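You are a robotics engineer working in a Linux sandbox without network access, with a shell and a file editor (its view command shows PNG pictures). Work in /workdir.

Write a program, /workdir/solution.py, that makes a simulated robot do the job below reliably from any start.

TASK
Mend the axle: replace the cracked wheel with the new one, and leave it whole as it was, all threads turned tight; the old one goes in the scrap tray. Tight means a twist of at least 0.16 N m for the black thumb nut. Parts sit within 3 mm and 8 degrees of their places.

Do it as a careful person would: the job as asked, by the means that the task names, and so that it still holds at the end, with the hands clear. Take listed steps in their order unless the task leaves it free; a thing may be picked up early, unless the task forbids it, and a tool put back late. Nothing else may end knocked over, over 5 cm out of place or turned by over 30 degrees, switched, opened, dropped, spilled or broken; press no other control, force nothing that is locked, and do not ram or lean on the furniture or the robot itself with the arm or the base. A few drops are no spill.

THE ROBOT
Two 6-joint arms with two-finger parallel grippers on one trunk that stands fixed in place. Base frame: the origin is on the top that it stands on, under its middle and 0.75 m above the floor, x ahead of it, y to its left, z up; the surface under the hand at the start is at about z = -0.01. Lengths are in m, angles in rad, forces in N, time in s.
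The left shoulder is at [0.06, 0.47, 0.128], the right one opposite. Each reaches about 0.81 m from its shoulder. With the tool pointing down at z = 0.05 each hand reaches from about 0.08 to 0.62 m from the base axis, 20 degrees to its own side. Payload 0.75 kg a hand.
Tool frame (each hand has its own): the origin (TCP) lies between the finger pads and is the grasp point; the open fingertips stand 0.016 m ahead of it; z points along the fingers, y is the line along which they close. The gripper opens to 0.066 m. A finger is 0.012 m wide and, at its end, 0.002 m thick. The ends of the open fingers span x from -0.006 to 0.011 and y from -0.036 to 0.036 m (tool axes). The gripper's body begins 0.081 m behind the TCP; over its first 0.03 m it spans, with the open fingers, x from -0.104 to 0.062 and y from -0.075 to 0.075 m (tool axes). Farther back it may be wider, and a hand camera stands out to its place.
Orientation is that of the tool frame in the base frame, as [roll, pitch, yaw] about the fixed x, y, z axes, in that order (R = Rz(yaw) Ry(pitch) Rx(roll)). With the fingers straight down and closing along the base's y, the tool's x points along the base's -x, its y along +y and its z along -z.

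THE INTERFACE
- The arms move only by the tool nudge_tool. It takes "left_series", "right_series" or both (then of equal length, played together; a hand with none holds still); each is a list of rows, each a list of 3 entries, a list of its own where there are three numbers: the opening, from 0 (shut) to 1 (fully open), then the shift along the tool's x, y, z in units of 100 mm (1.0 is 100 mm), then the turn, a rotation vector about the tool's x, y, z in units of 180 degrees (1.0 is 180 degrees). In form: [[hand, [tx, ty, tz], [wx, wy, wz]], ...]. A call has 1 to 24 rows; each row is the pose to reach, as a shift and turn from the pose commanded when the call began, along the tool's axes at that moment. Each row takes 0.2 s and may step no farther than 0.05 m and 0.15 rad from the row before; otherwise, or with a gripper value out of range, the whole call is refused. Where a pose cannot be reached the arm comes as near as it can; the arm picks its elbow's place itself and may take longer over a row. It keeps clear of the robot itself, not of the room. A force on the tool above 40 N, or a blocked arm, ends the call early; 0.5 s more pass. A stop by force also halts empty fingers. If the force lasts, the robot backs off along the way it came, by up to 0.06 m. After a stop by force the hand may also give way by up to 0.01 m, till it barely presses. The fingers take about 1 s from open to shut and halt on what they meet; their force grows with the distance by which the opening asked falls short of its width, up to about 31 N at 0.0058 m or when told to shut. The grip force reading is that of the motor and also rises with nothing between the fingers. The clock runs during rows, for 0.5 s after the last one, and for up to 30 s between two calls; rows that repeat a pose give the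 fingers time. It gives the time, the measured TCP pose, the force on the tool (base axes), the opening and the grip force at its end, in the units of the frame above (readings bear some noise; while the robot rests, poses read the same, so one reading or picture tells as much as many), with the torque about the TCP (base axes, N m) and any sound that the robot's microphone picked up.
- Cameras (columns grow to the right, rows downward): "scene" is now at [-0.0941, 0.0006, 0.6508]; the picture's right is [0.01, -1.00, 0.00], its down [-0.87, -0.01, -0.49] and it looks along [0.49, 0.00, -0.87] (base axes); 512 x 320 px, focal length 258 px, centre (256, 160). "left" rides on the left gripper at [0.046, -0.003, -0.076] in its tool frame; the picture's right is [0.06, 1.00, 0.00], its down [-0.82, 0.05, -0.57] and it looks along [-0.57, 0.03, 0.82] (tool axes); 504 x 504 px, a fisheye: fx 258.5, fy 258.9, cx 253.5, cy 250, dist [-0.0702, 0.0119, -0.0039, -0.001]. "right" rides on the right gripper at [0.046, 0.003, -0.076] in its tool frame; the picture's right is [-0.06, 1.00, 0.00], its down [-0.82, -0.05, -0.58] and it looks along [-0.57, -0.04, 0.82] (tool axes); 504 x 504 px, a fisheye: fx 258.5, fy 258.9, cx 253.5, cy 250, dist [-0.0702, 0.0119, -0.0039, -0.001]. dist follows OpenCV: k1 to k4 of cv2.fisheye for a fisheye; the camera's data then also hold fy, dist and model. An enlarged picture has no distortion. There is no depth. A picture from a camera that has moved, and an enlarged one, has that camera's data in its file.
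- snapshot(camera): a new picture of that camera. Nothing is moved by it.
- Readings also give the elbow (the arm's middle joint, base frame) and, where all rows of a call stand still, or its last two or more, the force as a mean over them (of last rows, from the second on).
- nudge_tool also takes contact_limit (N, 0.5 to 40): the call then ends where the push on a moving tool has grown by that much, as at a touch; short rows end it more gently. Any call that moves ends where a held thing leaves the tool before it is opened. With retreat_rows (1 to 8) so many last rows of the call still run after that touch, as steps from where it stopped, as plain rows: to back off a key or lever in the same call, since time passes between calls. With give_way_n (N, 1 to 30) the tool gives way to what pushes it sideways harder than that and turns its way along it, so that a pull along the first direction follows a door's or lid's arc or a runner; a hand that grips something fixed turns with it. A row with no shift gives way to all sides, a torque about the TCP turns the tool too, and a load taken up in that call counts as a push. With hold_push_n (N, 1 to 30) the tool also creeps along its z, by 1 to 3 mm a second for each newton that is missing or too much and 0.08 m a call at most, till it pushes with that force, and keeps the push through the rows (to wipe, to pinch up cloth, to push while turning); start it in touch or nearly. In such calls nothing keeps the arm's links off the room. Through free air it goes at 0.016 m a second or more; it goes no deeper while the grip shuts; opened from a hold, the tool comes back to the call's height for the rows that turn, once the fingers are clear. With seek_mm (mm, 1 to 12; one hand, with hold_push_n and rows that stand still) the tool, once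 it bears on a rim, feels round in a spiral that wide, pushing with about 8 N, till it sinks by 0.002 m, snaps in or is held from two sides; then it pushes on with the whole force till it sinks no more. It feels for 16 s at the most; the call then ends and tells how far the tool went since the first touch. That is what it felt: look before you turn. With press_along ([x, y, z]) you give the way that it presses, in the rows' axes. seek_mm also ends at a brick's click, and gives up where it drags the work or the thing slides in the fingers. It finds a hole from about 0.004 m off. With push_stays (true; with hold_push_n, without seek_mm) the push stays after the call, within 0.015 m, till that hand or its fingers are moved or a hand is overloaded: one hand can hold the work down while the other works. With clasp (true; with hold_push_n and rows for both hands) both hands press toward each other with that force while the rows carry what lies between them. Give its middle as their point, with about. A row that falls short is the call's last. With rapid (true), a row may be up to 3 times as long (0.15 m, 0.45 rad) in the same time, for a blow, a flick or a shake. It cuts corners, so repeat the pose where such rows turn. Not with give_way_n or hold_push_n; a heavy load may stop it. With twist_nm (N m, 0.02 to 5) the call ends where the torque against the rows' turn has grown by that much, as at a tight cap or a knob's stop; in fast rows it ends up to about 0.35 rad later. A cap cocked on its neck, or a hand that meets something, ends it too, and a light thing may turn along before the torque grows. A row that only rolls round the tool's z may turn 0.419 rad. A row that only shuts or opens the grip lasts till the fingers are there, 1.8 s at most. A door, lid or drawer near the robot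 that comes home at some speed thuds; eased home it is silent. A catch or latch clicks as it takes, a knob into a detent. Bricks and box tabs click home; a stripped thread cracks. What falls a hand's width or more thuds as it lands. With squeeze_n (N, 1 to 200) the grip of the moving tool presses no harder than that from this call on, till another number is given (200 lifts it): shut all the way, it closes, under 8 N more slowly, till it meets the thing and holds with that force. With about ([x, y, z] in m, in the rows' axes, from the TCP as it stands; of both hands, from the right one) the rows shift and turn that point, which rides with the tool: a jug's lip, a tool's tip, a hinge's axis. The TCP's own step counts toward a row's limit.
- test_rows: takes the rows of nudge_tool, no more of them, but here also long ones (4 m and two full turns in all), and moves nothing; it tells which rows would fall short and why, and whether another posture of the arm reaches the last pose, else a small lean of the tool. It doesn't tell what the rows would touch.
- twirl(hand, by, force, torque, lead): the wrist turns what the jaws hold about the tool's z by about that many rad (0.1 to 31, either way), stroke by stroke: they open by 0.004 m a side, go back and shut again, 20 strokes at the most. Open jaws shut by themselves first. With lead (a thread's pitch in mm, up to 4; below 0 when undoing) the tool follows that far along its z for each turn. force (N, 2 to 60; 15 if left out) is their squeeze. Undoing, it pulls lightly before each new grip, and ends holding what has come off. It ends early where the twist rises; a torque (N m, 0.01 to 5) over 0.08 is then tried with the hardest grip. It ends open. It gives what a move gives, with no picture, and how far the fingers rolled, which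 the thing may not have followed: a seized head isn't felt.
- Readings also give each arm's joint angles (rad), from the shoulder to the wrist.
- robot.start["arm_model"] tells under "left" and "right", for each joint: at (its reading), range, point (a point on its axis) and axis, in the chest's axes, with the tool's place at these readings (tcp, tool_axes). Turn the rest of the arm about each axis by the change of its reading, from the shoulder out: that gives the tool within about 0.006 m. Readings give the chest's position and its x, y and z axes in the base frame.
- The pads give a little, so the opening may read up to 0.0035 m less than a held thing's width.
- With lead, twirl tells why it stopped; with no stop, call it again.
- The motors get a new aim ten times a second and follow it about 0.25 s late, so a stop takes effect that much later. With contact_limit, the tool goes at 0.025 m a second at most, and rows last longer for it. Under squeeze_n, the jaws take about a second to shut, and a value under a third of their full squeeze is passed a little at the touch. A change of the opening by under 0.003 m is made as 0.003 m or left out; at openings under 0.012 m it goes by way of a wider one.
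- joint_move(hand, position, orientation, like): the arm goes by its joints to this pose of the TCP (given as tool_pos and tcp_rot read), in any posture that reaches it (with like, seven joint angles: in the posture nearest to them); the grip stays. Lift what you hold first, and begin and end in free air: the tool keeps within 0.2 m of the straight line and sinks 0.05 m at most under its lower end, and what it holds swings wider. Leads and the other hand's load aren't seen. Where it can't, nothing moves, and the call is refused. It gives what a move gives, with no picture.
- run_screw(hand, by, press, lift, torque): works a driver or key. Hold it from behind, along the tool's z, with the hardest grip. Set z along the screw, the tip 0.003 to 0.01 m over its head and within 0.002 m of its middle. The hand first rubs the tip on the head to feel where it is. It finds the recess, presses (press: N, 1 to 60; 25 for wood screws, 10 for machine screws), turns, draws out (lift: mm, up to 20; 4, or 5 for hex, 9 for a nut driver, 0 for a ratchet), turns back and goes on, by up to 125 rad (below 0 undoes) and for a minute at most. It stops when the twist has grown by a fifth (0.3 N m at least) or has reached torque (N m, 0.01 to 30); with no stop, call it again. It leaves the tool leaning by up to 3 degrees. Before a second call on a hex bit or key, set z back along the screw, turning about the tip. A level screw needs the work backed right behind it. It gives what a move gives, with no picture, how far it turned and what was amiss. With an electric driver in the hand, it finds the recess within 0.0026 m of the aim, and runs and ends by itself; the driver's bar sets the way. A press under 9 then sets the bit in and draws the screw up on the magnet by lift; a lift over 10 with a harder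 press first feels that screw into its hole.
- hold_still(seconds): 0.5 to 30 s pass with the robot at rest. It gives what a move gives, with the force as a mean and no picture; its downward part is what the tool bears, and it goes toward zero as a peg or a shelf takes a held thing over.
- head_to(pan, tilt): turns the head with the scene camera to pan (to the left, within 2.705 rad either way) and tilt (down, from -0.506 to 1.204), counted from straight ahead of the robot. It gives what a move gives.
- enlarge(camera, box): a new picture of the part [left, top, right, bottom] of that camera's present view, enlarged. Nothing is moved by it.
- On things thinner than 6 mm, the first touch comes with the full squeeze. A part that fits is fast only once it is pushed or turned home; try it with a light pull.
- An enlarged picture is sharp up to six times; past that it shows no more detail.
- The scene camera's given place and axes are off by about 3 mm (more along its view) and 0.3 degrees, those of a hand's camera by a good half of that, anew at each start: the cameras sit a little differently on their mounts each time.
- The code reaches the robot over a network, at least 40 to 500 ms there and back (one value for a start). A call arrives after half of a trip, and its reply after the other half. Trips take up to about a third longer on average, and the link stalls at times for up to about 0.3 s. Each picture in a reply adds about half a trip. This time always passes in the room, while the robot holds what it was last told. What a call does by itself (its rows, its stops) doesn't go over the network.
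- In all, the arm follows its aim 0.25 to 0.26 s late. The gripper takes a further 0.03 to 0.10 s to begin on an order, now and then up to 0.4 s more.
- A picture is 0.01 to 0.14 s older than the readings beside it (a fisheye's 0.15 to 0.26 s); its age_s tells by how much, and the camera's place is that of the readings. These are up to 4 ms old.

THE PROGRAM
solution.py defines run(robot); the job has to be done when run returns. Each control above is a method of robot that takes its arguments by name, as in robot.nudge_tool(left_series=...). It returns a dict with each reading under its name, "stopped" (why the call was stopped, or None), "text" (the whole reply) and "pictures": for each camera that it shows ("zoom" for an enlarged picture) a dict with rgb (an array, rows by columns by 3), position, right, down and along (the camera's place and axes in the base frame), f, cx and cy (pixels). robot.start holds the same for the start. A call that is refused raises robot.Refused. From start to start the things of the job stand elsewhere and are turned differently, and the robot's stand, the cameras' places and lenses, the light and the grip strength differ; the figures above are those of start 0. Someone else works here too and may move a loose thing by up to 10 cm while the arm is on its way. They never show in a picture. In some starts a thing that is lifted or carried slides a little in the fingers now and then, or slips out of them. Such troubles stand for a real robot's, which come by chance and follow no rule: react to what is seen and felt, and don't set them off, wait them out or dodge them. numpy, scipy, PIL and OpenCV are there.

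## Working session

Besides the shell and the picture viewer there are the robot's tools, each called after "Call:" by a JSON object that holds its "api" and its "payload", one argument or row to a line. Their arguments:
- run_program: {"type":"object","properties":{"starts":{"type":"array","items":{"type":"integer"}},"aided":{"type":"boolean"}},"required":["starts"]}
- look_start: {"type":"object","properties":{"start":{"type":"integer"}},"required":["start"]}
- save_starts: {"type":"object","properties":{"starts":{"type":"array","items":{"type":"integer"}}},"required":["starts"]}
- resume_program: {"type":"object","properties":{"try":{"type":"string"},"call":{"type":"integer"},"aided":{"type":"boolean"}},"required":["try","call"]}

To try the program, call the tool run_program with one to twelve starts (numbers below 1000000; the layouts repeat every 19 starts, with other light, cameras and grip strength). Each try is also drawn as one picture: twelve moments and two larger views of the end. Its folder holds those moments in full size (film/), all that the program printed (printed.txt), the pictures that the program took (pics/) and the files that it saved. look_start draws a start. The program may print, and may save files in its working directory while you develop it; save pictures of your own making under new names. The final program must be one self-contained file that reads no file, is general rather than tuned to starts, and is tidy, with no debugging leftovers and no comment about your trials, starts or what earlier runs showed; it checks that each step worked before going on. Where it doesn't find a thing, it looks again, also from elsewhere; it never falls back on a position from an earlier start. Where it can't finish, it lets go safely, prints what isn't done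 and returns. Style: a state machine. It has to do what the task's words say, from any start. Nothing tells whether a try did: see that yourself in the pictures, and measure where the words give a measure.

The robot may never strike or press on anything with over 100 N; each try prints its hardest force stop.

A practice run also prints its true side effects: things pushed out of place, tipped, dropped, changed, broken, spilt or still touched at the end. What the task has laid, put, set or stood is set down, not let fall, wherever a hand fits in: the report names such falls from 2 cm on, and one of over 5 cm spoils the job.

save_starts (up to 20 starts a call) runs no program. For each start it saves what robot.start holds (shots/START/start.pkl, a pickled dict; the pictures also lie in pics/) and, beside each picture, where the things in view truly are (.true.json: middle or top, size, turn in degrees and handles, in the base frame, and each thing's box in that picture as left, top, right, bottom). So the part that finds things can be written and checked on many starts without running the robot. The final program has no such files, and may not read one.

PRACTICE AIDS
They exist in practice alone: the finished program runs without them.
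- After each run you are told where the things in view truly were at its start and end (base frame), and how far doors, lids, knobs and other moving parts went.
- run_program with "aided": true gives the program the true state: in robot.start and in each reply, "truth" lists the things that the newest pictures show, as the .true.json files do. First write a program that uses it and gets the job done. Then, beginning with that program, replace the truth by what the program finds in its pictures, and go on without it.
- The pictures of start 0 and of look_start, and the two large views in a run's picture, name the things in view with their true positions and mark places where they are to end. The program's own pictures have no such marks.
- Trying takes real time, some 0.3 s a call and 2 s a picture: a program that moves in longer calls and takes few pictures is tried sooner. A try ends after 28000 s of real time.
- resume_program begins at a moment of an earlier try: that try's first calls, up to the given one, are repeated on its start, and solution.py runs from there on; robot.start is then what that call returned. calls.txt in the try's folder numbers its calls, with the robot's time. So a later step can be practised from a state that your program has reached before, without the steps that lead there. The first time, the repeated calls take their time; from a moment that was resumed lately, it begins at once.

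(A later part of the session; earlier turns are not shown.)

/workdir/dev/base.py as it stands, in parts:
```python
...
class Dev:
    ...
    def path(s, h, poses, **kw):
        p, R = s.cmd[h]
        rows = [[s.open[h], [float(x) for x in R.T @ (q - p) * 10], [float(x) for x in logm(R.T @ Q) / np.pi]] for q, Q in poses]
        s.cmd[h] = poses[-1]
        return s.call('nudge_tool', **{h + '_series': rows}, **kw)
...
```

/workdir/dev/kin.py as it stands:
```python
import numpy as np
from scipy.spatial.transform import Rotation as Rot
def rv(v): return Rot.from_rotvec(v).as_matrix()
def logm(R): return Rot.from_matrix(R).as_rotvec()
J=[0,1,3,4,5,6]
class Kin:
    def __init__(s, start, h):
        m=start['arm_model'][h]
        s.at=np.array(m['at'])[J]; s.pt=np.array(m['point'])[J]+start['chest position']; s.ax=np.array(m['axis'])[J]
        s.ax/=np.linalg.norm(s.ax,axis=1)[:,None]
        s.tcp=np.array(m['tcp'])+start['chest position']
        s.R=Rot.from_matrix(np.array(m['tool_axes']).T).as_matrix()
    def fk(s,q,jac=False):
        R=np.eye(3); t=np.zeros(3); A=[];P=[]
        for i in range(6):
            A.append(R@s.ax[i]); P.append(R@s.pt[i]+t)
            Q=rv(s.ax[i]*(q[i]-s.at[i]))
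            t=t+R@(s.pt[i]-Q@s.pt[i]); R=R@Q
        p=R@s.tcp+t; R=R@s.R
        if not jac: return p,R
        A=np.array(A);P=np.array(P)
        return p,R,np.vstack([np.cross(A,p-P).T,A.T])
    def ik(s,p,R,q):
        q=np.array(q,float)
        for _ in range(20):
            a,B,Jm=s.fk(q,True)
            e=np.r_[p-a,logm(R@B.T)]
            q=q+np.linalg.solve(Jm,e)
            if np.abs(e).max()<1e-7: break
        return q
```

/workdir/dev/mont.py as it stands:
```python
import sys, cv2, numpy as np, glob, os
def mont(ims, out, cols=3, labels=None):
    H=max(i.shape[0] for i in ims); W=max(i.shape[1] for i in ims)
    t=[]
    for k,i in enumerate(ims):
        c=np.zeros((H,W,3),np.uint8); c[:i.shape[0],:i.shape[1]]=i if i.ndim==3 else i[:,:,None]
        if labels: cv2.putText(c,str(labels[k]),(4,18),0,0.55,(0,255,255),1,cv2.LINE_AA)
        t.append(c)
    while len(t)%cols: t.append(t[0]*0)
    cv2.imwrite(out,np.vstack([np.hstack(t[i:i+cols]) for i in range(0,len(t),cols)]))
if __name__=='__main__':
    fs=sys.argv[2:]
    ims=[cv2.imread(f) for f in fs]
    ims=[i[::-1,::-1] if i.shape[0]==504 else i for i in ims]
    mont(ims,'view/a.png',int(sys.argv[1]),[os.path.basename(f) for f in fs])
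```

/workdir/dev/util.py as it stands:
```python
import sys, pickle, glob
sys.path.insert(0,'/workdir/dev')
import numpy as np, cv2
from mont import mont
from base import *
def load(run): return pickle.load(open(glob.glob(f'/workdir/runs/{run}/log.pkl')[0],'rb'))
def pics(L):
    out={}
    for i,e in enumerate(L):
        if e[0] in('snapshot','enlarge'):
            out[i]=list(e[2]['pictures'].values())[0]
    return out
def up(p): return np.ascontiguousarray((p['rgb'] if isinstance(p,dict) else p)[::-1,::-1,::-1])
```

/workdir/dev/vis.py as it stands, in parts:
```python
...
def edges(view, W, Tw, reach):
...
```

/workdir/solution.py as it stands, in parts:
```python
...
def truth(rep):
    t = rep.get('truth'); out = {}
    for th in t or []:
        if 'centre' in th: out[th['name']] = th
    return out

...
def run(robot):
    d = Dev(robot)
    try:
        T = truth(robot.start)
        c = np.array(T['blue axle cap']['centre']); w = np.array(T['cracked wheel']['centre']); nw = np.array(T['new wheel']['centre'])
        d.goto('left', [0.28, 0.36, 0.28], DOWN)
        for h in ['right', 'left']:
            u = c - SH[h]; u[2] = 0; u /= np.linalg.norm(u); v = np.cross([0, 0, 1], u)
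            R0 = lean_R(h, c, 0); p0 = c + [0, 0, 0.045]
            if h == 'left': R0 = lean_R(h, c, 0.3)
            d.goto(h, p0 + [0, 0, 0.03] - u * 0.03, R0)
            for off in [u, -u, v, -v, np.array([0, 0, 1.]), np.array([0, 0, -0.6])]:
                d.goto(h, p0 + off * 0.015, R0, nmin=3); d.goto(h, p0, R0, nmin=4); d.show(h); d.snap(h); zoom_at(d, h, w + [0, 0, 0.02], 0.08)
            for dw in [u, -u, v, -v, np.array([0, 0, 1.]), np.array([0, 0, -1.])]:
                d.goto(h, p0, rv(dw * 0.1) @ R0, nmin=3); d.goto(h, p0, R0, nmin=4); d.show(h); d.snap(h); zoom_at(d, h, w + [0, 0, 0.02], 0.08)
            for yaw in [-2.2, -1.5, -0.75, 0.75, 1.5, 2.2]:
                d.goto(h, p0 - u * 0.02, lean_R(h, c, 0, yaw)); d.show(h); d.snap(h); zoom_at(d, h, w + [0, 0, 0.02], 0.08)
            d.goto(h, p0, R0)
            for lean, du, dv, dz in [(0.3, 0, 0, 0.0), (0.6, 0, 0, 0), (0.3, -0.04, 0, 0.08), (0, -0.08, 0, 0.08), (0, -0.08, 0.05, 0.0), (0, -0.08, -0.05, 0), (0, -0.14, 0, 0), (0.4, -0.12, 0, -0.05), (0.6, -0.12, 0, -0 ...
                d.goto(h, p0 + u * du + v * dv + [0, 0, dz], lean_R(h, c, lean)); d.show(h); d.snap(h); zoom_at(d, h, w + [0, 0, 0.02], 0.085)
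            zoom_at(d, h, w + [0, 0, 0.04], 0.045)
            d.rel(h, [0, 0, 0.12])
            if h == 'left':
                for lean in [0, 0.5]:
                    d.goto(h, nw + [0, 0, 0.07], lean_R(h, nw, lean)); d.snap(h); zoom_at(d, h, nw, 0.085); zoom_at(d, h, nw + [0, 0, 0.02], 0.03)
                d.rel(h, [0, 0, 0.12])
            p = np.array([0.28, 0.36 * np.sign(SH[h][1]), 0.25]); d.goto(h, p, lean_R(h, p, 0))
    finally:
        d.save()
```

```bash
cd /workdir && cat > /tmp/b.py <<'EOF'
import sys; sys.path.insert(0,'dev')
from util import *
from kin import *
from scipy.optimize import least_squares
out=pickle.load(open('/tmp/cal.pkl','rb'))
for run,z in [('006_start15',0.0543),('006_start34',0.052)]:
  L=load(run); base0=np.array([0.243,0.002,z])
  for h in ['right','left']:
    K=Kin(L[0][2],h); D=[]
    for i,hh,kind,b,a,q,last in out[run]:
        if hh!=h or q<0.6 or kind!='enlarge': continue
        p=np.array(last[h+'_tool_pos']); R=Rot.from_euler('xyz',last[h+'_tcp_rot']).as_matrix()
        qq=K.ik(p,R,np.array(last[h+'_joint angles'])[J])
        D.append((qq,R.T@(b+a*0.06-p),R.T@a,i))
    cam=np.array([0.046,0,-0.076])
    def res(x,raw=False):
        r=[]
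        for q,b,a,i in D:
            p,R,Jm=K.fk(q,True)
            dq=x[:6].copy(); dq[[1,2,4]]+=x[15:18]*(-Jm[2,[1,2,4]])
            p,R=K.fk(q+dq)
            C=rv(x[9:12]); bb=p+R@(C@(b-cam)+cam+x[6:9]); aa=R@C@a
            r.append(np.r_[(bb-base0-[0,0,0.06]-x[12:15])*1e3,np.degrees(aa[:2])])
        r=np.array(r)
        if raw: return r
        return np.r_[(r/[.3,.3,.3,.1,.1]).ravel(),x/sig]
    for name,sc in [('offsets',1e-6),('compl',0.05)]:
        sig=np.r_[[.06]*6,[.002]*3,[.004]*3,[.0003]*3,[sc]*3]
        s=least_squares(res,np.zeros(18),x_scale=sig,loss='soft_l1'); x=s.x; r=res(x,True)
        print(run,h,name,'dq',np.degrees(x[:6]),'cam',x[6:9]*1e3,np.degrees(x[9:12]),'c',np.degrees(x[15:]),'rms',r.std(0))
    if run.endswith('15') and h=='left':
        for d,x in zip(D,r): print(d[3],x)
EOF
time python3 /tmp/b.py
```

```text
006_start15 right offsets dq [-1.18 -0.61  0.42  2.17  1.56  1.82] cam [2.66 1.73 3.16] [ 0.28 -0.2  -0.01] c [-0.  0.  0.] rms [0.49 0.29 0.55 0.1  0.18]
006_start15 right compl dq [-1.18 -0.58  0.5   2.17  1.6   1.82] cam [2.65 1.74 3.33] [ 0.28 -0.2  -0.01] c [-0.04 -0.46  1.41] rms [0.49 0.31 0.5  0.1  0.17]
006_start15 left offsets dq [ 2.39  0.71 -0.63 -5.34 -0.61  4.88] cam [ 2.34 -0.53  0.57] [-0.15 -0.28 -0.01] c [-0.  0.  0.] rms [0.59 0.23 1.32 0.13 0.15]
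006_start15 left compl dq [ 2.4   2.07 -1.03 -5.32 -0.57  4.93] cam [ 2.58 -0.52  1.04] [-0.15 -0.37 -0.01] c [-2.7   0.64  0.17] rms [0.54 0.2  0.76 0.15 0.22]
154 [ 0.02  0.03 -0.23  0.14  0.11]
157 [-0.21  0.27  0.15  0.1   0.26]
160 [ 0.15 -0.12  0.2  -0.04  0.38]
163 [-0.35 -0.12 -0.05 -0.13  0.22]
166 [-0.07 -0.01 -0.26 -0.08  0.19]
180 [ 0.11  0.05 -1.31  0.17 -0.07]
183 [ 0.45  0.13 -1.64  0.15 -0.27]
189 [ 0.5  -0.12  0.95  0.13 -0.04]
192 [ 0.42  0.5   0.04  0.23 -0.36]
195 [-0.85 -0.24  0.94  0.38 -0.05]
198 [-1.33 -0.03  0.21 -0.09 -0.1 ]
006_start34 right offsets dq [-1.19 -0.52  0.56  2.17  1.39  1.79] cam [ 2.19 -0.13  1.43] [-0.06 -0.23  0.01] c [ 0. -0.  0.] rms [0.38 0.2  0.42 0.08 0.13]
006_start34 right compl dq [-1.19 -0.62  1.54  2.18  1.36  1.77] cam [ 2.18 -0.11  1.39] [-0.05 -0.23  0.01] c [ 0.15 -3.12  2.93] rms [0.39 0.21 0.36 0.08 0.12]
006_start34 left offsets dq [ 2.3   0.16 -0.13 -5.26 -0.7   4.69] cam [ 3.41 -0.66 -1.72] [ 0.06 -0.27 -0.01] c [-0.  0.  0.] rms [0.57 0.34 0.98 0.07 0.18]
006_start34 left compl dq [ 2.4   1.69 -0.19 -5.29 -0.66  4.66] cam [ 3.58 -0.49 -2.44] [ 0.09 -0.31 -0.01] c [-2.26 -1.66  1.99] rms [0.54 0.4  0.79 0.09 0.21]
real	0m9.348s
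user	0m9.372s
sys	0m0.156s
```

```bash
cd /workdir && cat > /tmp/a.py <<'EOF'
import sys; sys.path.insert(0,'dev')
from util import *
from kin import *
np.set_printoptions(precision=1, suppress=True, linewidth=200)
ims=[]
for run in ['006_start15']:
  L=load(run)
  for h in ['right','left']:
    K=Kin(L[0][2],h); prev=None; rows=[]
    for i,(n,kw,rep,cmd,last) in enumerate(L):
        if i and (n!='nudge_tool' or h+'_series' not in kw): continue
        q=np.array(last[h+'_joint angles'])[J]
        p=np.array(last[h+'_tool_pos']); R=Rot.from_euler('xyz',last[h+'_tcp_rot']).as_matrix()
        qm=K.ik(p,R,q); qc=K.ik(*cmd[h],q)
        if prev is not None: rows.append((qm-prev,qm-qc,qm))
        prev=qm
    rows=np.array(rows)*1e3
    for j in range(6):
        im=np.full((300,250,3),255,np.uint8)
        for e in range(-30,31,10): cv2.line(im,(0,150-e*4),(250,150-e*4),(0,0,0) if e==0 else (220,220,220))
        cv2.line(im,(125,0),(125,300),(0,0,0))
        for r in rows:
            c=int(np.clip((r[2,2]-800)/1200*255,0,255))
            cv2.circle(im,(int(125+np.arcsinh(r[0,j]/2)*17),int(150-r[1,j]*4)),2,(255-c,0,c),-1)
        ims.append(im)
mont(ims,'view/a.png',6)
EOF
python3 /tmp/a.py
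```

```text
(no output)
```

View /workdir/view/a.png

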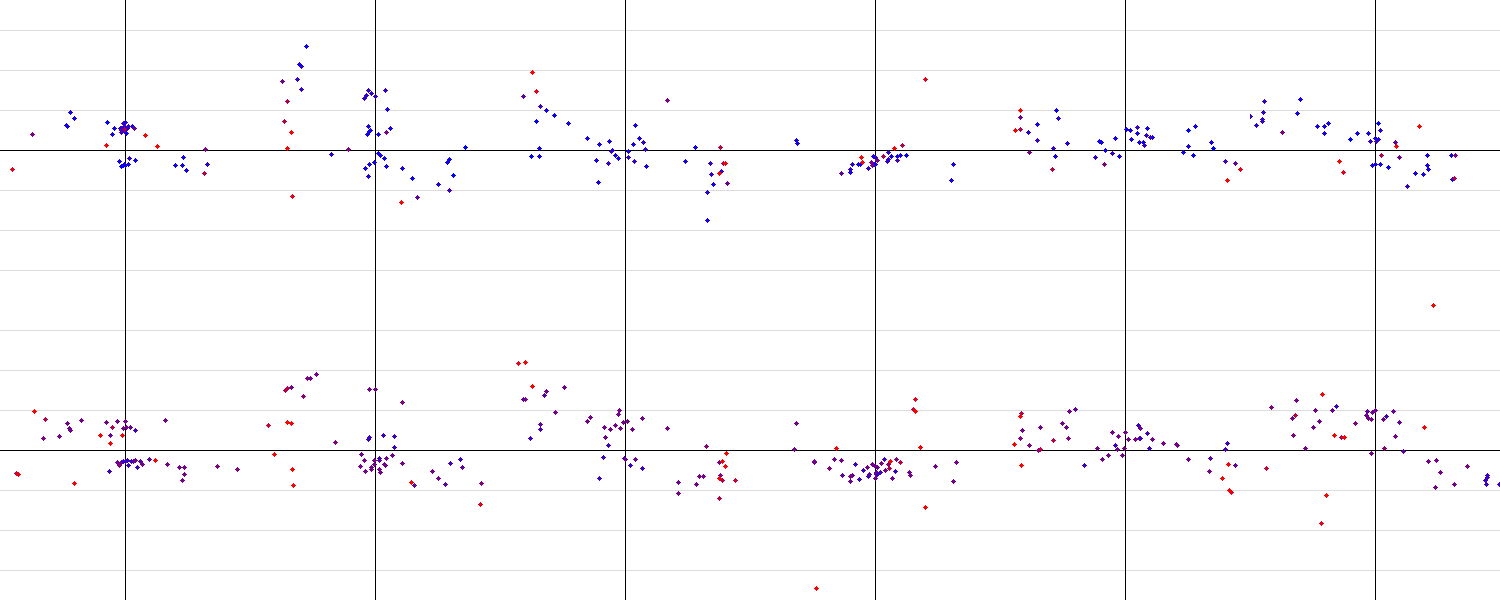

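```bash
mkdir -p /workdir/src && cd /workdir && cat > src/a_head.py <<'EOF'
"""Mend the axle: take off cap, thumb nut, spacer and dust shield, swap the wheel, and put them back.

Every part is round, so each is located by fitting its circles to the edges in a hand camera's
picture. Each arm first calibrates its joint and camera errors against the assembled axle.
A state machine then works through the steps; each state checks its result before the next begins.
"""
from dataclasses import dataclass

import cv2
import numpy as np
from scipy.optimize import least_squares
from scipy.spatial.transform import Rotation

MM = 1e-3
UP = np.array([0.0, 0.0, 1.0])
FLAT = np.array([1.0, 1.0, 0.0])
FINGERS_DOWN = np.diag([-1.0, 1.0, -1.0])
FULL_OPENING = 0.066
FINGERTIP = 0.016


def unit(v):
    return v / np.maximum(np.linalg.norm(v, axis=-1, keepdims=True), 1e-12)


def rotation(vector):
    return cv2.Rodrigues(np.asarray(vector, float))[0]


def rotation_vector(matrix):
    return Rotation.from_matrix(matrix).as_rotvec()


def turn_between(a, b):
    cross = np.cross(a, b)
    return rotation(unit(cross) * np.arctan2(np.linalg.norm(cross), a @ b))


def flat_distance(a, b):
    return np.linalg.norm((np.asarray(a) - b)[..., :2], axis=-1)


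class Trouble(Exception):
    """A step did not work out."""


EOF
cat > src/b_shapes.py <<'EOF'
# ---------------------------------------------------------------------------------------------
# Shapes, in mm along and round a part's axis, counted from its underside


@dataclass(frozen=True)
class Shape:
    rings: tuple = ()   # circular edges: radius, height
    walls: tuple = ()   # cylinders whose sides show: radius, from, to
    solids: tuple = ()  # tubes that hide what is behind them: inner, outer, from, to

    def __add__(self, other):
        return Shape(self.rings + other.rings, self.walls + other.walls, self.solids + other.solids)

    def raised(self, by):
        return Shape(tuple((r, h + by) for r, h in self.rings),
                     tuple((r, a + by, b + by) for r, a, b in self.walls),
                     tuple((q, r, a + by, b + by) for q, r, a, b in self.solids))


RIM_SHAPE = Shape(((55.8, 26.9), (64.55, 27), (55.8, 1)), ((16, 24, 41),),
                  ((0, 15.6, 0, 42), (55.8, 64.5, 1, 26.9), (65, 71, 3, 25), (65, 75, 7, 20)))
SHIELD_SHAPE = Shape(((21.1, 0.2), (21.1, 8.6)), ((21, 1, 8),), ((0, 20.6, 0.3, 8.6),))
SPACER_SHAPE = Shape(((10, 0), (10, 10)), ((10, 1, 9),), ((0, 10, 0, 10),))
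NUT_SHAPE = Shape(((15.8, 0), (15.8, 14)), ((16, 1, 13),), ((0, 15.7, 0.3, 14),))
CAP_SHAPE = Shape(((9, 0), (9.1, 12), (6, 15)), ((9, 1, 11),), ((0, 8.9, 0, 12), (0, 5.9, 12, 15)))
STACK_SHAPE = (RIM_SHAPE + SHIELD_SHAPE.raised(42) + SPACER_SHAPE.raised(51.2) + NUT_SHAPE.raised(61.3)
               + CAP_SHAPE.raised(81))


EOF
cat > src/c_vision.py <<'EOF'
# ---------------------------------------------------------------------------------------------
# Pictures


class Camera:
    """A pinhole or fisheye camera at a place in the base frame."""

    def __init__(self, data, position, axes):
        self.position, self.axes = position, axes
        self.focal = np.array([data['f'], data.get('fy', data['f'])])
        self.centre = np.array([data['cx'], data['cy']]) - 0.5
        self.distortion = data['dist'] if data.get('model') == 'fisheye' else None

    def _bend(self, angle):
        square, k = angle * angle, self.distortion
        return angle * (1 + square * (k[0] + square * (k[1] + square * (k[2] + square * k[3]))))

    def project(self, points):
        local = (points - self.position) @ self.axes.T
        if self.distortion is None:
            scale = 1 / np.maximum(local[..., 2], 1e-4)
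        else:
            off = np.maximum(np.hypot(local[..., 0], local[..., 1]), 1e-9)
            scale = self._bend(np.minimum(np.arctan2(off, local[..., 2]), 1.4)) / off
        return self.centre + self.focal * local[..., :2] * scale[..., None]

    def ray(self, pixels):
        plane = (np.asarray(pixels, float) - self.centre) / self.focal
        if self.distortion is None:
            return unit(np.concatenate([plane, np.ones_like(plane[..., :1])], -1)) @ self.axes
        angles = np.linspace(0, 1.4, 400)
        angle = np.interp(np.linalg.norm(plane, axis=-1, keepdims=True), self._bend(angles), angles)
        return np.concatenate([unit(plane) * np.sin(angle), np.cos(angle)], -1) @ self.axes

    def on_level(self, pixels, height):
        ray = self.ray(pixels)
        return self.position + ray * (height - self.position[2]) / np.minimum(ray[..., 2:], -1e-3)


class View(Camera):
    """A picture with its camera; `clear` marks the pixels that the robot's own hand leaves free."""

    def __init__(self, data, position, axes):
        super().__init__(data, position, axes)
        self.image = cv2.GaussianBlur(np.asarray(data['rgb'], np.float32), (0, 0), 1.0)
        self.clear = np.ones(self.image.shape[:2], np.float32)


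def sample(image, pixels):
    grid = np.clip(pixels, -1e4, 1e4).reshape(-1, pixels.shape[-2], 2).astype(np.float32)
    values = cv2.remap(image, grid[..., 0], grid[..., 1], cv2.INTER_LINEAR)
    return values.reshape(pixels.shape[:-1] + image.shape[2:])


@dataclass
class Sighting:
    base: np.ndarray    # middle of the underside
    axis: np.ndarray
    quality: float      # share of the expected outline that shows as an edge


def outline(camera, shape, base, axis, spacing=4.0):
    """Points and tangents of the edges of a shape that the camera can see."""
    toward = camera.position - base
    x = unit(toward - axis * (toward @ axis) + 1e-9)
    frame = np.array([x, np.cross(axis, x), axis])
    eye = frame @ toward / MM
    step = spacing * np.linalg.norm(eye) / camera.focal[0]
    points, tangents = [], []
    for radius, height in shape.rings:
        count = int(np.clip(2 * np.pi * radius / step, 24, 160))
        a = (np.arange(count) + 0.5) * 2 * np.pi / count
        points.append(np.c_[radius * np.cos(a), radius * np.sin(a), np.full(count, height)])
        tangents.append(np.c_[-np.sin(a), np.cos(a), np.zeros(count)])
    for radius, low, high in shape.walls:
        if eye[0] > 1.05 * radius:
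            a = np.arccos(radius / eye[0])
            count = int(np.clip((high - low) * unit(eye)[0] / step, 1, 60))
            heights = low + (high - low) * (np.arange(count) + 0.5) / count
            for side in (a, -a):
                points.append(np.c_[np.tile([radius * np.cos(side), radius * np.sin(side)], (count, 1)), heights])
                tangents.append(np.tile(UP, (count, 1)))
    points, tangents = np.vstack(points), np.vstack(tangents)
    sight = eye - points
    nearest = -(points * sight)[:, :2].sum(1) / np.maximum((sight[:, :2] ** 2).sum(1), 1e-9)

    def radius_at(t):
        return np.linalg.norm((points + sight * t[:, None])[:, :2], axis=1)

    seen, margin = np.ones(len(points), bool), 0.25
    for inner, outer, low, high in shape.solids:
        ends = (np.array([[low + margin], [high - margin]]) - points[:, 2]) / (sight[:, 2] + 1e-9)
        enter, leave = np.maximum(ends.min(0), 0), ends.max(0)
        seen &= ~((leave > enter) & (radius_at(np.clip(nearest, enter, leave)) < outer - margin)
                  & (np.maximum(radius_at(enter), radius_at(leave)) > inner + margin))
    return base + points[seen] @ frame * MM, tangents[seen] @ frame, frame


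def outline_pixels(camera, points, tangents):
    pixels = camera.project(points)
    along = unit(camera.project(points + 1e-4 * tangents) - pixels)
    return pixels, along, along[:, ::-1] * [1, -1]


def nearest_edges(view, pixels, along, across, reach):
    """For each outline pixel: the offset of the likeliest edge, its weight, and whether it is in clear view."""
    steps = np.arange(-reach - 1, reach + 1.01, 0.5)
    lines = pixels[:, None] + across[:, None] * steps[:, None]
    profile = sum(sample(view.image, lines + along[:, None] * shift) for shift in (-1.5, 0, 1.5)) / 3
    clear = sample(view.clear, lines).min(1) > 0.99
    slope, steps = np.linalg.norm(profile[:, 2:] - profile[:, :-2], axis=2), steps[1:-1]
    inner = slope[:, 1:-1]
    peaks = (inner >= slope[:, :-2]) & (inner > slope[:, 2:])
    score = peaks * inner / (inner + 6) * np.exp(-0.5 * (steps[1:-1] / (0.6 * reach)) ** 2)
    rows, best = np.arange(len(pixels)), score.argmax(1) + 1
    before, top, after = slope[rows, best - 1], slope[rows, best], slope[rows, best + 1]
    offset = steps[best] + 0.25 * (before - after) / np.minimum(before - 2 * top + after, -1e-6)
    weight = clear * peaks.any(1) * top ** 2 / (top ** 2 + 16)
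    return np.clip(offset, -reach, reach), weight, clear


def fit_shape(view, shape, base, axis, reaches=(8, 6, 4, 3, 2, 2), shift_sd=0.02, tilt_sd=0.1):
    """Move and tilt a shape until its outline lies on the picture's edges."""
    first_base, first_axis, quality = base, axis, 0.0
    prior = 1 / np.r_[np.broadcast_to(shift_sd, 3), tilt_sd, tilt_sd] ** 2
    for reach in reaches:
        points, tangents, frame = outline(view, shape, base, axis)
        if len(points) < 8:
            return Sighting(base, axis, 0.0)
        pixels, along, across = outline_pixels(view, points, tangents)
        offset, weight, clear = nearest_edges(view, pixels, along, across, reach)
        motions = list(np.eye(3)) + [np.cross(pivot, points - base) for pivot in frame[:2]]
        effect = np.stack([((view.project(points + 1e-5 * m) - pixels) * across).sum(1) for m in motions], 1) / 1e-5
        way_back = np.r_[first_base - base, frame[:2] @ np.cross(axis, first_axis)]
        change = np.zeros(5)
        for scale in np.maximum(0.5, 0.5 * reach * 0.75 ** np.arange(6)):
            trust = weight / (1 + ((offset - effect @ change) / scale) ** 2) ** 2
            change = np.linalg.solve(effect.T @ (effect * trust[:, None]) + np.diag(prior),
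                                     effect.T @ (trust * offset) + prior * way_back)
        base, axis = base + change[:3], rotation(change[3:] @ frame[:2]) @ axis
        quality = weight[np.abs(offset - effect @ change) < 1].sum() / max(clear.sum(), 0.4 * len(clear))
    return Sighting(base, axis, quality)


def fit_near(view, shape, base, axis, within, **options):
    """Slide the outline over the picture by up to `within` metres, then fit it where it matches best."""
    points, tangents, _ = outline(view, shape, base, axis, 8.0)
    pixels, _, across = outline_pixels(view, points, tangents)
    middle = points.mean(0)
    reach = within * view.focal[0] / np.linalg.norm(middle - view.position)
    step = max(1.5, reach / 25)
    smooth = cv2.GaussianBlur(view.image, (0, 0), 0.5 * step)
    slopes = [cv2.Sobel(smooth, -1, *d) * view.clear[..., None] * step / 16 for d in ((1, 0), (0, 1))]
    line = np.arange(-reach, reach + step, step)
    shifts = np.stack(np.meshgrid(line, line), -1).reshape(-1, 2)
    trial = pixels + shifts[:, None]
    strength = np.linalg.norm(sum(sample(s, trial) * across[:, [i]].astype(np.float32)
                                  for i, s in enumerate(slopes)), axis=2)
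    score = (strength / (strength + 4)).mean(1)
    found, pixel = [], view.project(middle)
    for _ in range(3):
        shift = shifts[score.argmax()]
        score[np.linalg.norm(shifts - shift, axis=1) < 2.5 * step] = 0
        swing = turn_between(view.ray(pixel), view.ray(pixel + shift))
        moved = base + view.position + swing @ (middle - view.position) - middle
        found.append(fit_shape(view, shape, moved, axis, **options))
    return max(found, key=lambda sighting: sighting.quality)


def blueness(image):
    r, g, b = np.moveaxis(image, -1, 0)
    return ((b - r) / (b + r + 20) > 0.25) & (g > 1.15 * r)


def redness(image):
    r, g, b = np.moveaxis(image, -1, 0)
    return (r - np.maximum(g, b)) / (r + 15) > 0.45


def blobs(mask, least):
    """Middles of a mask's patches, largest first."""
    _, _, stats, middles = cv2.connectedComponentsWithStats(mask.astype(np.uint8))
    areas = stats[1:, cv2.CC_STAT_AREA]
    return [middles[1 + i] for i in np.argsort(-areas) if areas[i] >= least]


def find_stack(view, table):
    """The assembled axle, sought from its blue cap; `table` is the rough height of the table."""
    best = Sighting(np.zeros(3), UP, 0.0)
    for pixel in blobs(blueness(view.image) * view.clear, 25)[:3]:
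        cap = view.on_level(pixel, table + 0.149)
        if np.linalg.norm(cap - view.position) > 0.6:
            continue
        leaning = [(0, 0)] + [(t * np.cos(a), t * np.sin(a)) for t, n in ((0.05, 6), (0.1, 10))
                              for a in np.arange(n) * 2 * np.pi / n]
        for lean in leaning:
            axis = unit(np.r_[lean, 1.0])
            found = fit_shape(view, STACK_SHAPE, cap - 0.089 * axis, axis, (12, 9, 6, 4, 3, 2, 2))
            best = max(best, found, key=lambda sighting: sighting.quality)
            if best.quality > 0.62:
                return best
    return best


EOF
cat > src/d_arm.py <<'EOF'
# ---------------------------------------------------------------------------------------------
# Arms


class Chain:
    """The kinematics of one arm, as its motors read them."""

    JOINTS = [0, 1, 3, 4, 5, 6]

    def __init__(self, start, side):
        model, chest = start['arm_model'][side], np.array(start['chest position'])
        self.zero = np.array(model['at'])[self.JOINTS]
        self.limits = np.array(model['range'])[self.JOINTS]
        self.points = np.array(model['point'])[self.JOINTS] + chest
        self.axes = unit(np.array(model['axis'])[self.JOINTS])
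        self.tool = np.array(model['tcp']) + chest
        self.tool_axes = Rotation.from_matrix(np.array(model['tool_axes']).T).as_matrix()
        self.shoulder = self.points[1]

    def unfold(self, angles):
        """Tool position, tool axes and Jacobian at these joint angles."""
        turn, shift, axes, points = np.eye(3), np.zeros(3), [], []
        for axis, point, angle in zip(self.axes, self.points, angles - self.zero):
            axes.append(turn @ axis)
            points.append(turn @ point + shift)
            joint = rotation(axis * angle)
            shift, turn = shift + turn @ (point - joint @ point), turn @ joint
        position = turn @ self.tool + shift
        return position, turn @ self.tool_axes, np.hstack([np.cross(axes, position - points), axes]).T

    def pose(self, angles):
        return self.unfold(angles)[:2]

    def solve(self, position, axes, angles):
        """Joint angles near the given ones that reach a pose, or None."""
        for _ in range(40):
            here, here_axes, jacobian = self.unfold(angles)
            miss = np.r_[position - here, rotation_vector(axes @ here_axes.T)]
            if np.abs(miss).max() < 1e-6:
                return angles
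            step = np.linalg.solve(jacobian.T @ jacobian + 1e-7 * np.eye(6), jacobian.T @ miss)
            angles = angles + step * min(1, 0.3 / np.abs(step).max())
        return None


class Arm:
    """One arm with its hand camera. Poses are true ones: the readings with the calibrated errors put right."""

    # How far a joint's aim has to lead before friction lets the joint follow.
    LEAD = np.array([4.0, 7.5, 3.0, 0.5, 1.5, 2.5]) * 1e-3
    # Expected size of the errors: joint zeros, sag of three joints, camera shift, camera turn.
    ERROR_SD = np.r_[[0.06] * 6, [0.03] * 3, [0.002] * 3, [0.004] * 3]

    def __init__(self, robot, side):
        self.robot, self.side = robot, side
        self.sign = 1 if side == 'left' else -1
        self.chain = Chain(robot.start, side)
        self.errors = np.zeros(len(self.ERROR_SD))
        self.opening = FULL_OPENING
        self.aim = self.chain.zero
        self.note(robot.start)
        self.lens = robot.start['pictures'][side]
        position, axes = self.chain.pose(self.angles)
        lens_axes = np.array([self.lens[key] for key in ('right', 'down', 'along')])
        self.mount = axes.T @ (self.lens['position'] - position)
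        self.mount_axes = Rotation.from_matrix(lens_axes @ axes).as_matrix()

    def note(self, reply):
        """Take the readings from a reply."""
        def read(name):
            return np.array(reply[f'{self.side}_{name}'])

        coarse = read('joint angles')[Chain.JOINTS]
        fine = self.chain.solve(read('tool_pos'), Rotation.from_euler('xyz', read('tcp_rot')).as_matrix(), coarse)
        self.angles = coarse if fine is None else fine
        self.aim = np.clip(self.aim, self.angles - self.LEAD, self.angles + self.LEAD)
        self.width, self.force, self.moment = float(read('gripper_width')), read('ft_force'), read('moment')
        return reply

    def joint_errors(self, angles, errors):
        sagging = [1, 2, 4]
        offsets = errors[:6].copy()
        offsets[sagging] -= errors[6:9] * self.chain.unfold(angles)[2][2, sagging]
        return offsets

    def true_pose(self, angles, errors):
        return self.chain.pose(angles + self.joint_errors(angles, errors))

    def camera_pose(self, position, axes, errors):
        return position + axes @ (self.mount + errors[9:12]), self.mount_axes @ (axes @ rotation(errors[12:15])).T

    @property
    def pose(self):
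        return self.true_pose(self.angles, self.errors)

    def angles_for(self, position, axes, near):
        """The readings at which the tool truly has this pose, or None if it is out of reach."""
        true = self.chain.solve(position, axes, near + self.errors[:6])
        if true is None:
            return None
        angles = true - self.joint_errors(true - self.joint_errors(true, self.errors), self.errors)
        inside = np.all((angles > self.chain.limits[:, 0]) & (angles < self.chain.limits[:, 1]))
        return angles if inside else None

    def outward(self, point):
        return unit((point - self.chain.shoulder) * FLAT)

    def facing(self, point, lean=0.0, yaw=0.0):
        """Tool axes over a point: fingers down, leaning away from the shoulder, camera on the shoulder's side."""
        x, y, _ = self.outward(point)
        return rotation(UP * (np.arctan2(y, x) + yaw)) @ rotation([0, -lean, 0]) @ FINGERS_DOWN

    def play(self, aims, **options):
        """Send joint aims as rows of nudge_tool."""
        for first in range(0, len(aims), 24):
            origin, origin_axes = self.chain.pose(self.aim)
            rows = []
            for self.aim in aims[first:first + 24]:
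                position, axes = self.chain.pose(self.aim)
                rows.append([self.opening / FULL_OPENING, (origin_axes.T @ (position - origin) / 0.1).tolist(),
                             (rotation_vector(origin_axes.T @ axes) / np.pi).tolist()])
            reply = self.note(self.robot.nudge_tool(**{f'{self.side}_series': rows}, **options))
            if reply['stopped']:
                break
        return reply

    def move(self, position, axes=None, speed=0.1, **options):
        """Go along a straight line, each joint's aim leading by what its friction takes."""
        start, start_axes = self.pose
        turn = np.zeros(3) if axes is None else rotation_vector(axes @ start_axes.T)
        count = int(max(np.linalg.norm(position - start) / (0.2 * speed), np.linalg.norm(turn) / 0.08)) + 1
        angles, lead, aims = self.angles, self.aim - self.angles, []
        for t in np.arange(1, count + 1) / count:
            t = t * t * (3 - 2 * t)
            before = angles
            angles = self.angles_for(start + t * (position - start), rotation(t * turn) @ start_axes, before)
            if angles is None:
                raise Trouble(f'the {self.side} arm cannot reach {np.round(position, 3)}')
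            change = angles - before
            lead = np.clip(lead + change * np.abs(change) / 1e-3, -self.LEAD, self.LEAD)
            aims.append(angles + lead)
        return self.play(aims, **options)

    def settle(self, position, axes, within=0.5 * MM, tries=8, **options):
        """Move, and correct until the tool stands within a tolerance (twice that in height)."""
        for _ in range(tries):
            reply = self.move(position, axes, **options)
            here, here_axes = self.pose
            if reply['stopped'] or (np.linalg.norm((position - here) * [1, 1, 0.5]) < within
                                    and np.linalg.norm(rotation_vector(axes @ here_axes.T)) < 20 * within):
                break
        return reply

    def set_opening(self, width, **options):
        self.opening = float(np.clip(width, 0, FULL_OPENING))
        return self.play([self.aim] * 3, **options)

    def view_of(self, picture):
        return View(picture, *self.camera_pose(*self.pose, self.errors))

    def look(self):
        return self.view_of(self.robot.snapshot(camera=self.side)['pictures'][self.side])

    def look_at(self, point, radius):
        """An enlarged picture of what lies within a radius of a point."""
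        camera = Camera(self.lens, *self.camera_pose(*self.pose, self.errors))
        half = np.clip(camera.focal[0] * radius / np.linalg.norm(point - camera.position), 42, 110)
        size = np.array(self.lens['rgb'].shape[1::-1])
        middle = np.clip(camera.project(point), half, size - half)
        box = [int(edge) for edge in np.r_[middle - half, middle + half]]
        return self.view_of(self.robot.enlarge(camera=self.side, box=box)['pictures']['zoom'])


def calibrate(records):
    """Fit the arms' errors so that all sightings of the axle agree; returns the axle's place.

    A record is an arm, its joint readings, and a point on the axle and its direction in the camera's frame.
    """
    arms = list(dict.fromkeys(record[0] for record in records))
    scale = np.r_[[0.01] * 3, np.tile(Arm.ERROR_SD, len(arms))]

    def unpack(x):
        return x[:3], dict(zip(arms, x[3:].reshape(len(arms), -1)))

    def misses(x):
        place, errors = unpack(x)
        rows = [x[3:] / scale[3:]]
        for arm, angles, point, axis in records:
            eye, eye_axes = arm.camera_pose(*arm.true_pose(angles, errors[arm]), errors[arm])
            rows += [(eye + point @ eye_axes - place) / (0.4 * MM), (axis @ eye_axes)[:2] / 0.003]
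        return np.concatenate(rows)

    guess = np.concatenate([np.zeros(3)] + [arm.errors for arm in arms])
    guess[:3] = misses(guess)[-5:-2] * 0.4 * MM
    place, errors = unpack(least_squares(misses, guess, x_scale=scale, loss='soft_l1', f_scale=2, ftol=1e-5).x)
    for arm in arms:
        arm.errors = errors[arm]
    return place


EOF
cat > dev/hooks.py <<'EOF'

# ---- dev hooks
import pickle, traceback
np.set_printoptions(precision=2, suppress=True, linewidth=200)
class Spy:
    def __init__(s, robot):
        s._r = robot; s.start = robot.start; s.Refused = robot.Refused; s.n = 0; s.log = []; s.views = []; s.truth = {}; s.last = robot.start; s.tag = ''
        s._truth(robot.start)
    def _truth(s, rep):
        s.now = {th['name']: th for th in rep.get('truth') or [] if 'centre' in th}
        s.truth.update(s.now)
    def __getattr__(s, name):
        def call(**kw):
            rep = getattr(s._r, name)(**kw); s.n += 1; s._truth(rep)
            if 'clock' in rep: s.last = rep
            s.log.append((s.n, name, kw, {k: v for k, v in rep.items() if k != 'pictures'}))
            extra = [l for l in rep['text'].split('\n') if not l.startswith(('clock', 'left_', 'right_', 'chest', 'head pan', 'left joints allow', 'right joints allow', 'taken')) and 'times; it has' not in l]
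            if extra or rep['stopped']: print(f'  <{s.n} {name}>', rep['stopped'] or '', ' | '.join(extra))
            return rep
        return call
    def save(s):
        pickle.dump(dict(log=s.log, views=s.views, start=s.start), open('log.pkl', 'wb'))
_view_of = Arm.view_of
def view_of(self, picture):
    v = _view_of(self, picture); r = self.robot
    r.views.append(dict(n=r.n, tag=r.tag, side=self.side, pic=picture, pos=v.position, axes=v.axes, angles=self.angles, errors=self.errors.copy(), pose=self.pose, width=self.width, truth=dict(r.now)))
    return v
Arm.view_of = view_of
def show(arm, tag='', target=None):
    r = arm.robot; p, R = arm.pose
    print(f"[{r.n}] {tag} t={r.last['clock']} p={p*1e3}" + (f" miss={(p-target)*1e3}" if target is not None else '') + f" F={arm.force} M={arm.moment} w={arm.width*1e3:.1f} gf={r.last[arm.side+'_finger_force']}")
def tr(robot, name):
    t = robot.now.get(name)
    print('    truth', name, t and (t['centre'], t['yaw'], t['tilt']))
EOF
cat > dev/e4.py <<'EOF'
def calib_all(robot, arms):
    for a in arms.values():
        p = np.array([0.27, 0.40 * a.sign, 0.26]); a.move(p, a.facing(p))
    axle = np.array(robot.truth['cracked wheel']['centre']) - [0, 0, 0.021]
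    records = []
    for a in sorted(arms.values(), key=lambda a: -flat_distance(axle, a.chain.shoulder)):
        u = a.outward(axle); v = np.cross(UP, u)
        for du, dv, dz, lean, yaw in [(-0.06, 0, 0.16, 0.2, 0), (-0.06, 0, 0.135, 0, 1.5), (-0.06, 0, 0.135, 0, -1.5), (-0.12, 0, 0.13, 0, 0), (-0.12, 0, 0.09, 0.35, 0), (-0.04, 0, 0.135, 0, 0), (0, 0, 0.135, 0.3, 0)]:
            p = axle + u * du + v * dv + UP * dz
            a.move(p, a.facing(axle, lean, yaw)); robot.tag = 'calib'
            view = a.look_at(axle + 0.04 * UP, 0.075); s = find_stack(view, axle[2] - 0.06)
            print(a.side, (s.base + 0.06 * s.axis - axle - 0.06 * UP) * 1e3, np.degrees(s.axis[:2]), round(s.quality, 2), view.focal[0])
            if s.quality > 0.5:
                records.append((a, a.angles, view.axes @ (s.base + 0.06 * s.axis - view.position), view.axes @ s.axis))
                axle = calibrate(records) - 0.06 * UP
        print(axle * 1e3, np.degrees(a.errors[:9]), a.errors[9:12] * 1e3, np.degrees(a.errors[12:]))
        p = np.array([0.27, 0.40 * a.sign, 0.26]); a.move(p, a.facing(p))
        for w in [0.066, 0.04, 0.02, 0.0]:
            a.set_opening(w); robot.tag = 'fingers'; show(a); a.look(); a.look_at(a.pose[0], 0.04)
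        a.set_opening(0.066)
    print('STATE', repr(dict(axle=axle.tolist(), **{h: a.errors.tolist() for h, a in arms.items()})), robot.n)
    return axle

def run(robot):
    robot = Spy(robot)
    try:
        arms = {h: Arm(robot, h) for h in ('left', 'right')}
        axle = calib_all(robot, arms)
        a = min(arms.values(), key=lambda a: flat_distance(axle, a.chain.shoulder))
        R = a.facing(axle)
        for dz in [0.135, 0.115, 0.0965]:
            p = axle + dz * UP
            for i in range(6):
                a.move(p, R); show(a, 'settle', p)
            view = a.look_at(axle + 0.05 * UP, 0.07); s = find_stack(view, axle[2] - 0.06)
            print(a.side, (s.base + 0.06 * s.axis - axle - 0.06 * UP) * 1e3, np.degrees(s.axis[:2]), round(s.quality, 2), view.focal[0])
        a.set_opening(0); show(a, 'shut', p); robot.tag = 'cap'; a.look_at(p, 0.02); tr(robot, 'blue axle cap')
        for k in range(1, 11):
            q = p + k * 0.003 * UP; a.move(q, R); show(a, 'pull', q)
        a.look_at(q, 0.02); tr(robot, 'blue axle cap'); a.look()
    finally:
        robot.save()
EOF
cat src/[a-d]*.py dev/hooks.py dev/e4.py > solution.py
```

```text
(no output)
```

Call:
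{"api": "run_program", "payload": {
  "starts": [13],
  "aided": true
}}

```text
start 13: the program ran to its end; ended at 127 s after 95 calls; force stops 0; side effects: rw cap is still touched; picture: runs/007_start13/film.png
truly, at the start (base frame, m): new wheel middle [0.255, 0.277, 0.014], turned -38.0 degrees; red dust shield middle [0.28, -0.003, 0.1], turned -92.0 degrees; black thumb nut middle [0.28, -0.003, 0.122], turned -92.0 degrees; blue axle cap middle [0.28, -0.003, 0.142], turned -92.0 degrees; cracked wheel middle [0.28, -0.003, 0.074], turned -92.0 degrees; scrap tray top [0.297, -0.301, -0.003], turned -70.0 degrees; scrap tray middle [0.297, -0.301, 0.009], turned -70.0 degrees; wheel leaflet middle [0.618, 0.074, 0.126], turned -78.0 degrees
truly, at the end (base frame, m): new wheel middle [0.255, 0.277, 0.014], turned -38.0 degrees; red dust shield middle [0.28, -0.003, 0.1], turned -92.0 degrees; steel spacer middle [0.28, -0.003, 0.109], turned -92.0 degrees; black thumb nut middle [0.28, -0.003, 0.122], turned -92.0 degrees; blue axle cap middle [0.282, -0.002, 0.172], turned -92.0 degrees; cracked wheel middle [0.28, -0.003, 0.074], turned -92.0 degrees; scrap tray top [0.297, -0.301, -0.003], turned -70.0 degrees; scrap tray middle [0.297, -0.301, 0.009], turned -70.0 degrees; wheel leaflet middle [0.618, 0.074, 0.126], turned -78.0 degrees
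 0.06 -0.02  0.02] w=65.6 gf=0.1
[73] settle t=110.5 p=[270.57  -2.8  177.98] miss=[-0.26 -0.4   2.83] F=[-5.2 -9.1 -3. ] M=[ 0.06 -0.03 -0.08] w=65.6 gf=0.0
right [-0.37 -1.01  0.6 ] [-0.16 -0.17] 0.75 407.0
[75] settle t=111.7 p=[271.78   0.3  157.79] miss=[0.96 2.7  1.15] F=[3.5 9.1 2.2] M=[-0.06  0.01 -0.08] w=65.6 gf=0.1
[76] settle t=112.6 p=[271.13  -2.94 153.9 ] miss=[ 0.3  -0.54 -2.74] F=[ 1.2  4.7 -0.7] M=[ 0.07  0.05 -0.03] w=65.6 gf=0.0
[77] settle t=113.4 p=[271.11  -2.66 155.18] miss=[ 0.29 -0.26 -1.46] F=[2.8 7.6 0.5] M=[-0.06 -0.03 -0.06] w=65.6 gf=0.1
[78] settle t=114.2 p=[270.31  -4.29 156.78] miss=[-0.51 -1.89  0.14] F=[-1.2 -2.7 -2.9] M=[ 0.06 -0.01  0.03] w=65.6 gf=0.1
[79] settle t=115.0 p=[271.29  -1.11 157.94] miss=[0.46 1.29 1.3 ] F=[3.  5.9 0.2] M=[-0.07  0.01  0.03] w=65.6 gf=0.0
[80] settle t=115.9 p=[270.    -3.31 157.87] miss=[-0.82 -0.91  1.23] F=[-2.  -5.3 -1.2] M=[ 0.02 -0.04  0.04] w=65.6 gf=0.0
right [-0.7  -1.05  0.98] [-0.06 -0.13] 0.73 426.9
[82] shut t=117.9 p=[270.    -3.41 157.87] miss=[-0.82 -1.01  1.22] F=[-1.7 -4.6 -0.8] M=[ 0.05 -0.02  0.03] w=15.7 gf=33.1
    truth blue axle cap ([0.28, -0.003, 0.142], -92.0, 0)
[84] pull t=118.9 p=[270.    -3.41 157.97] miss=[-0.82 -1.01 -1.68] F=[-3.8 -8.4 -4.5] M=[ 0.09 -0.09  0.04] w=15.7 gf=33.0
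[85] pull t=119.7 p=[270.01  -3.3  157.94] miss=[-0.82 -0.9  -4.7 ] F=[-5.1 -9.4 -8.3] M=[ 0.21 -0.14  0.05] w=15.7 gf=32.9
  <86 nudge_tool>  heard: pop
[86] pull t=120.6 p=[270.86  -2.89 164.55] miss=[ 0.03 -0.49 -1.09] F=[-2.9 -4.6 -3.7] M=[ 0.03 -0.01  0.  ] w=15.7 gf=33.4
[87] pull t=121.4 p=[271.5   -1.19 170.67] miss=[0.68 1.21 2.03] F=[-0.5  0.3 -2.6] M=[-0.03  0.04 -0.05] w=15.7 gf=33.1
[88] pull t=122.2 p=[271.19  -1.33 173.35] miss=[0.37 1.06 1.71] F=[-0.3  0.1 -3.7] M=[ 0.08 -0.02 -0.08] w=15.7 gf=32.4
[89] pull t=123.1 p=[270.66  -2.1  177.76] miss=[-0.16  0.3   3.12] F=[-2.7 -5.9 -4.2] M=[ 0.11  0.03 -0.04] w=15.7 gf=32.7
[90] pull t=123.9 p=[270.45  -2.93 179.75] miss=[-0.37 -0.53  2.11] F=[-3.7 -6.9 -3.2] M=[ 0.09 -0.03 -0.09] w=15.7 gf=33.2
[91] pull t=124.7 p=[270.42  -2.79 183.82] miss=[-0.4  -0.4   3.18] F=[ -4.6 -10.2  -4.1] M=[ 0.06 -0.03  0.01] w=15.7 gf=32.9
[92] pull t=125.5 p=[270.72  -1.89 184.22] miss=[-0.1   0.51  0.58] F=[-5.  -9.8 -3.5] M=[ 0.07 -0.07  0.02] w=15.7 gf=33.4
[93] pull t=126.4 p=[271.79  -2.53 188.12] miss=[ 0.97 -0.13  1.48] F=[-3.7 -7.7 -4.5] M=[0.03 0.06 0.08] w=15.7 gf=33.4
    truth blue axle cap ([0.282, -0.002, 0.172], -92.0, 0)
```

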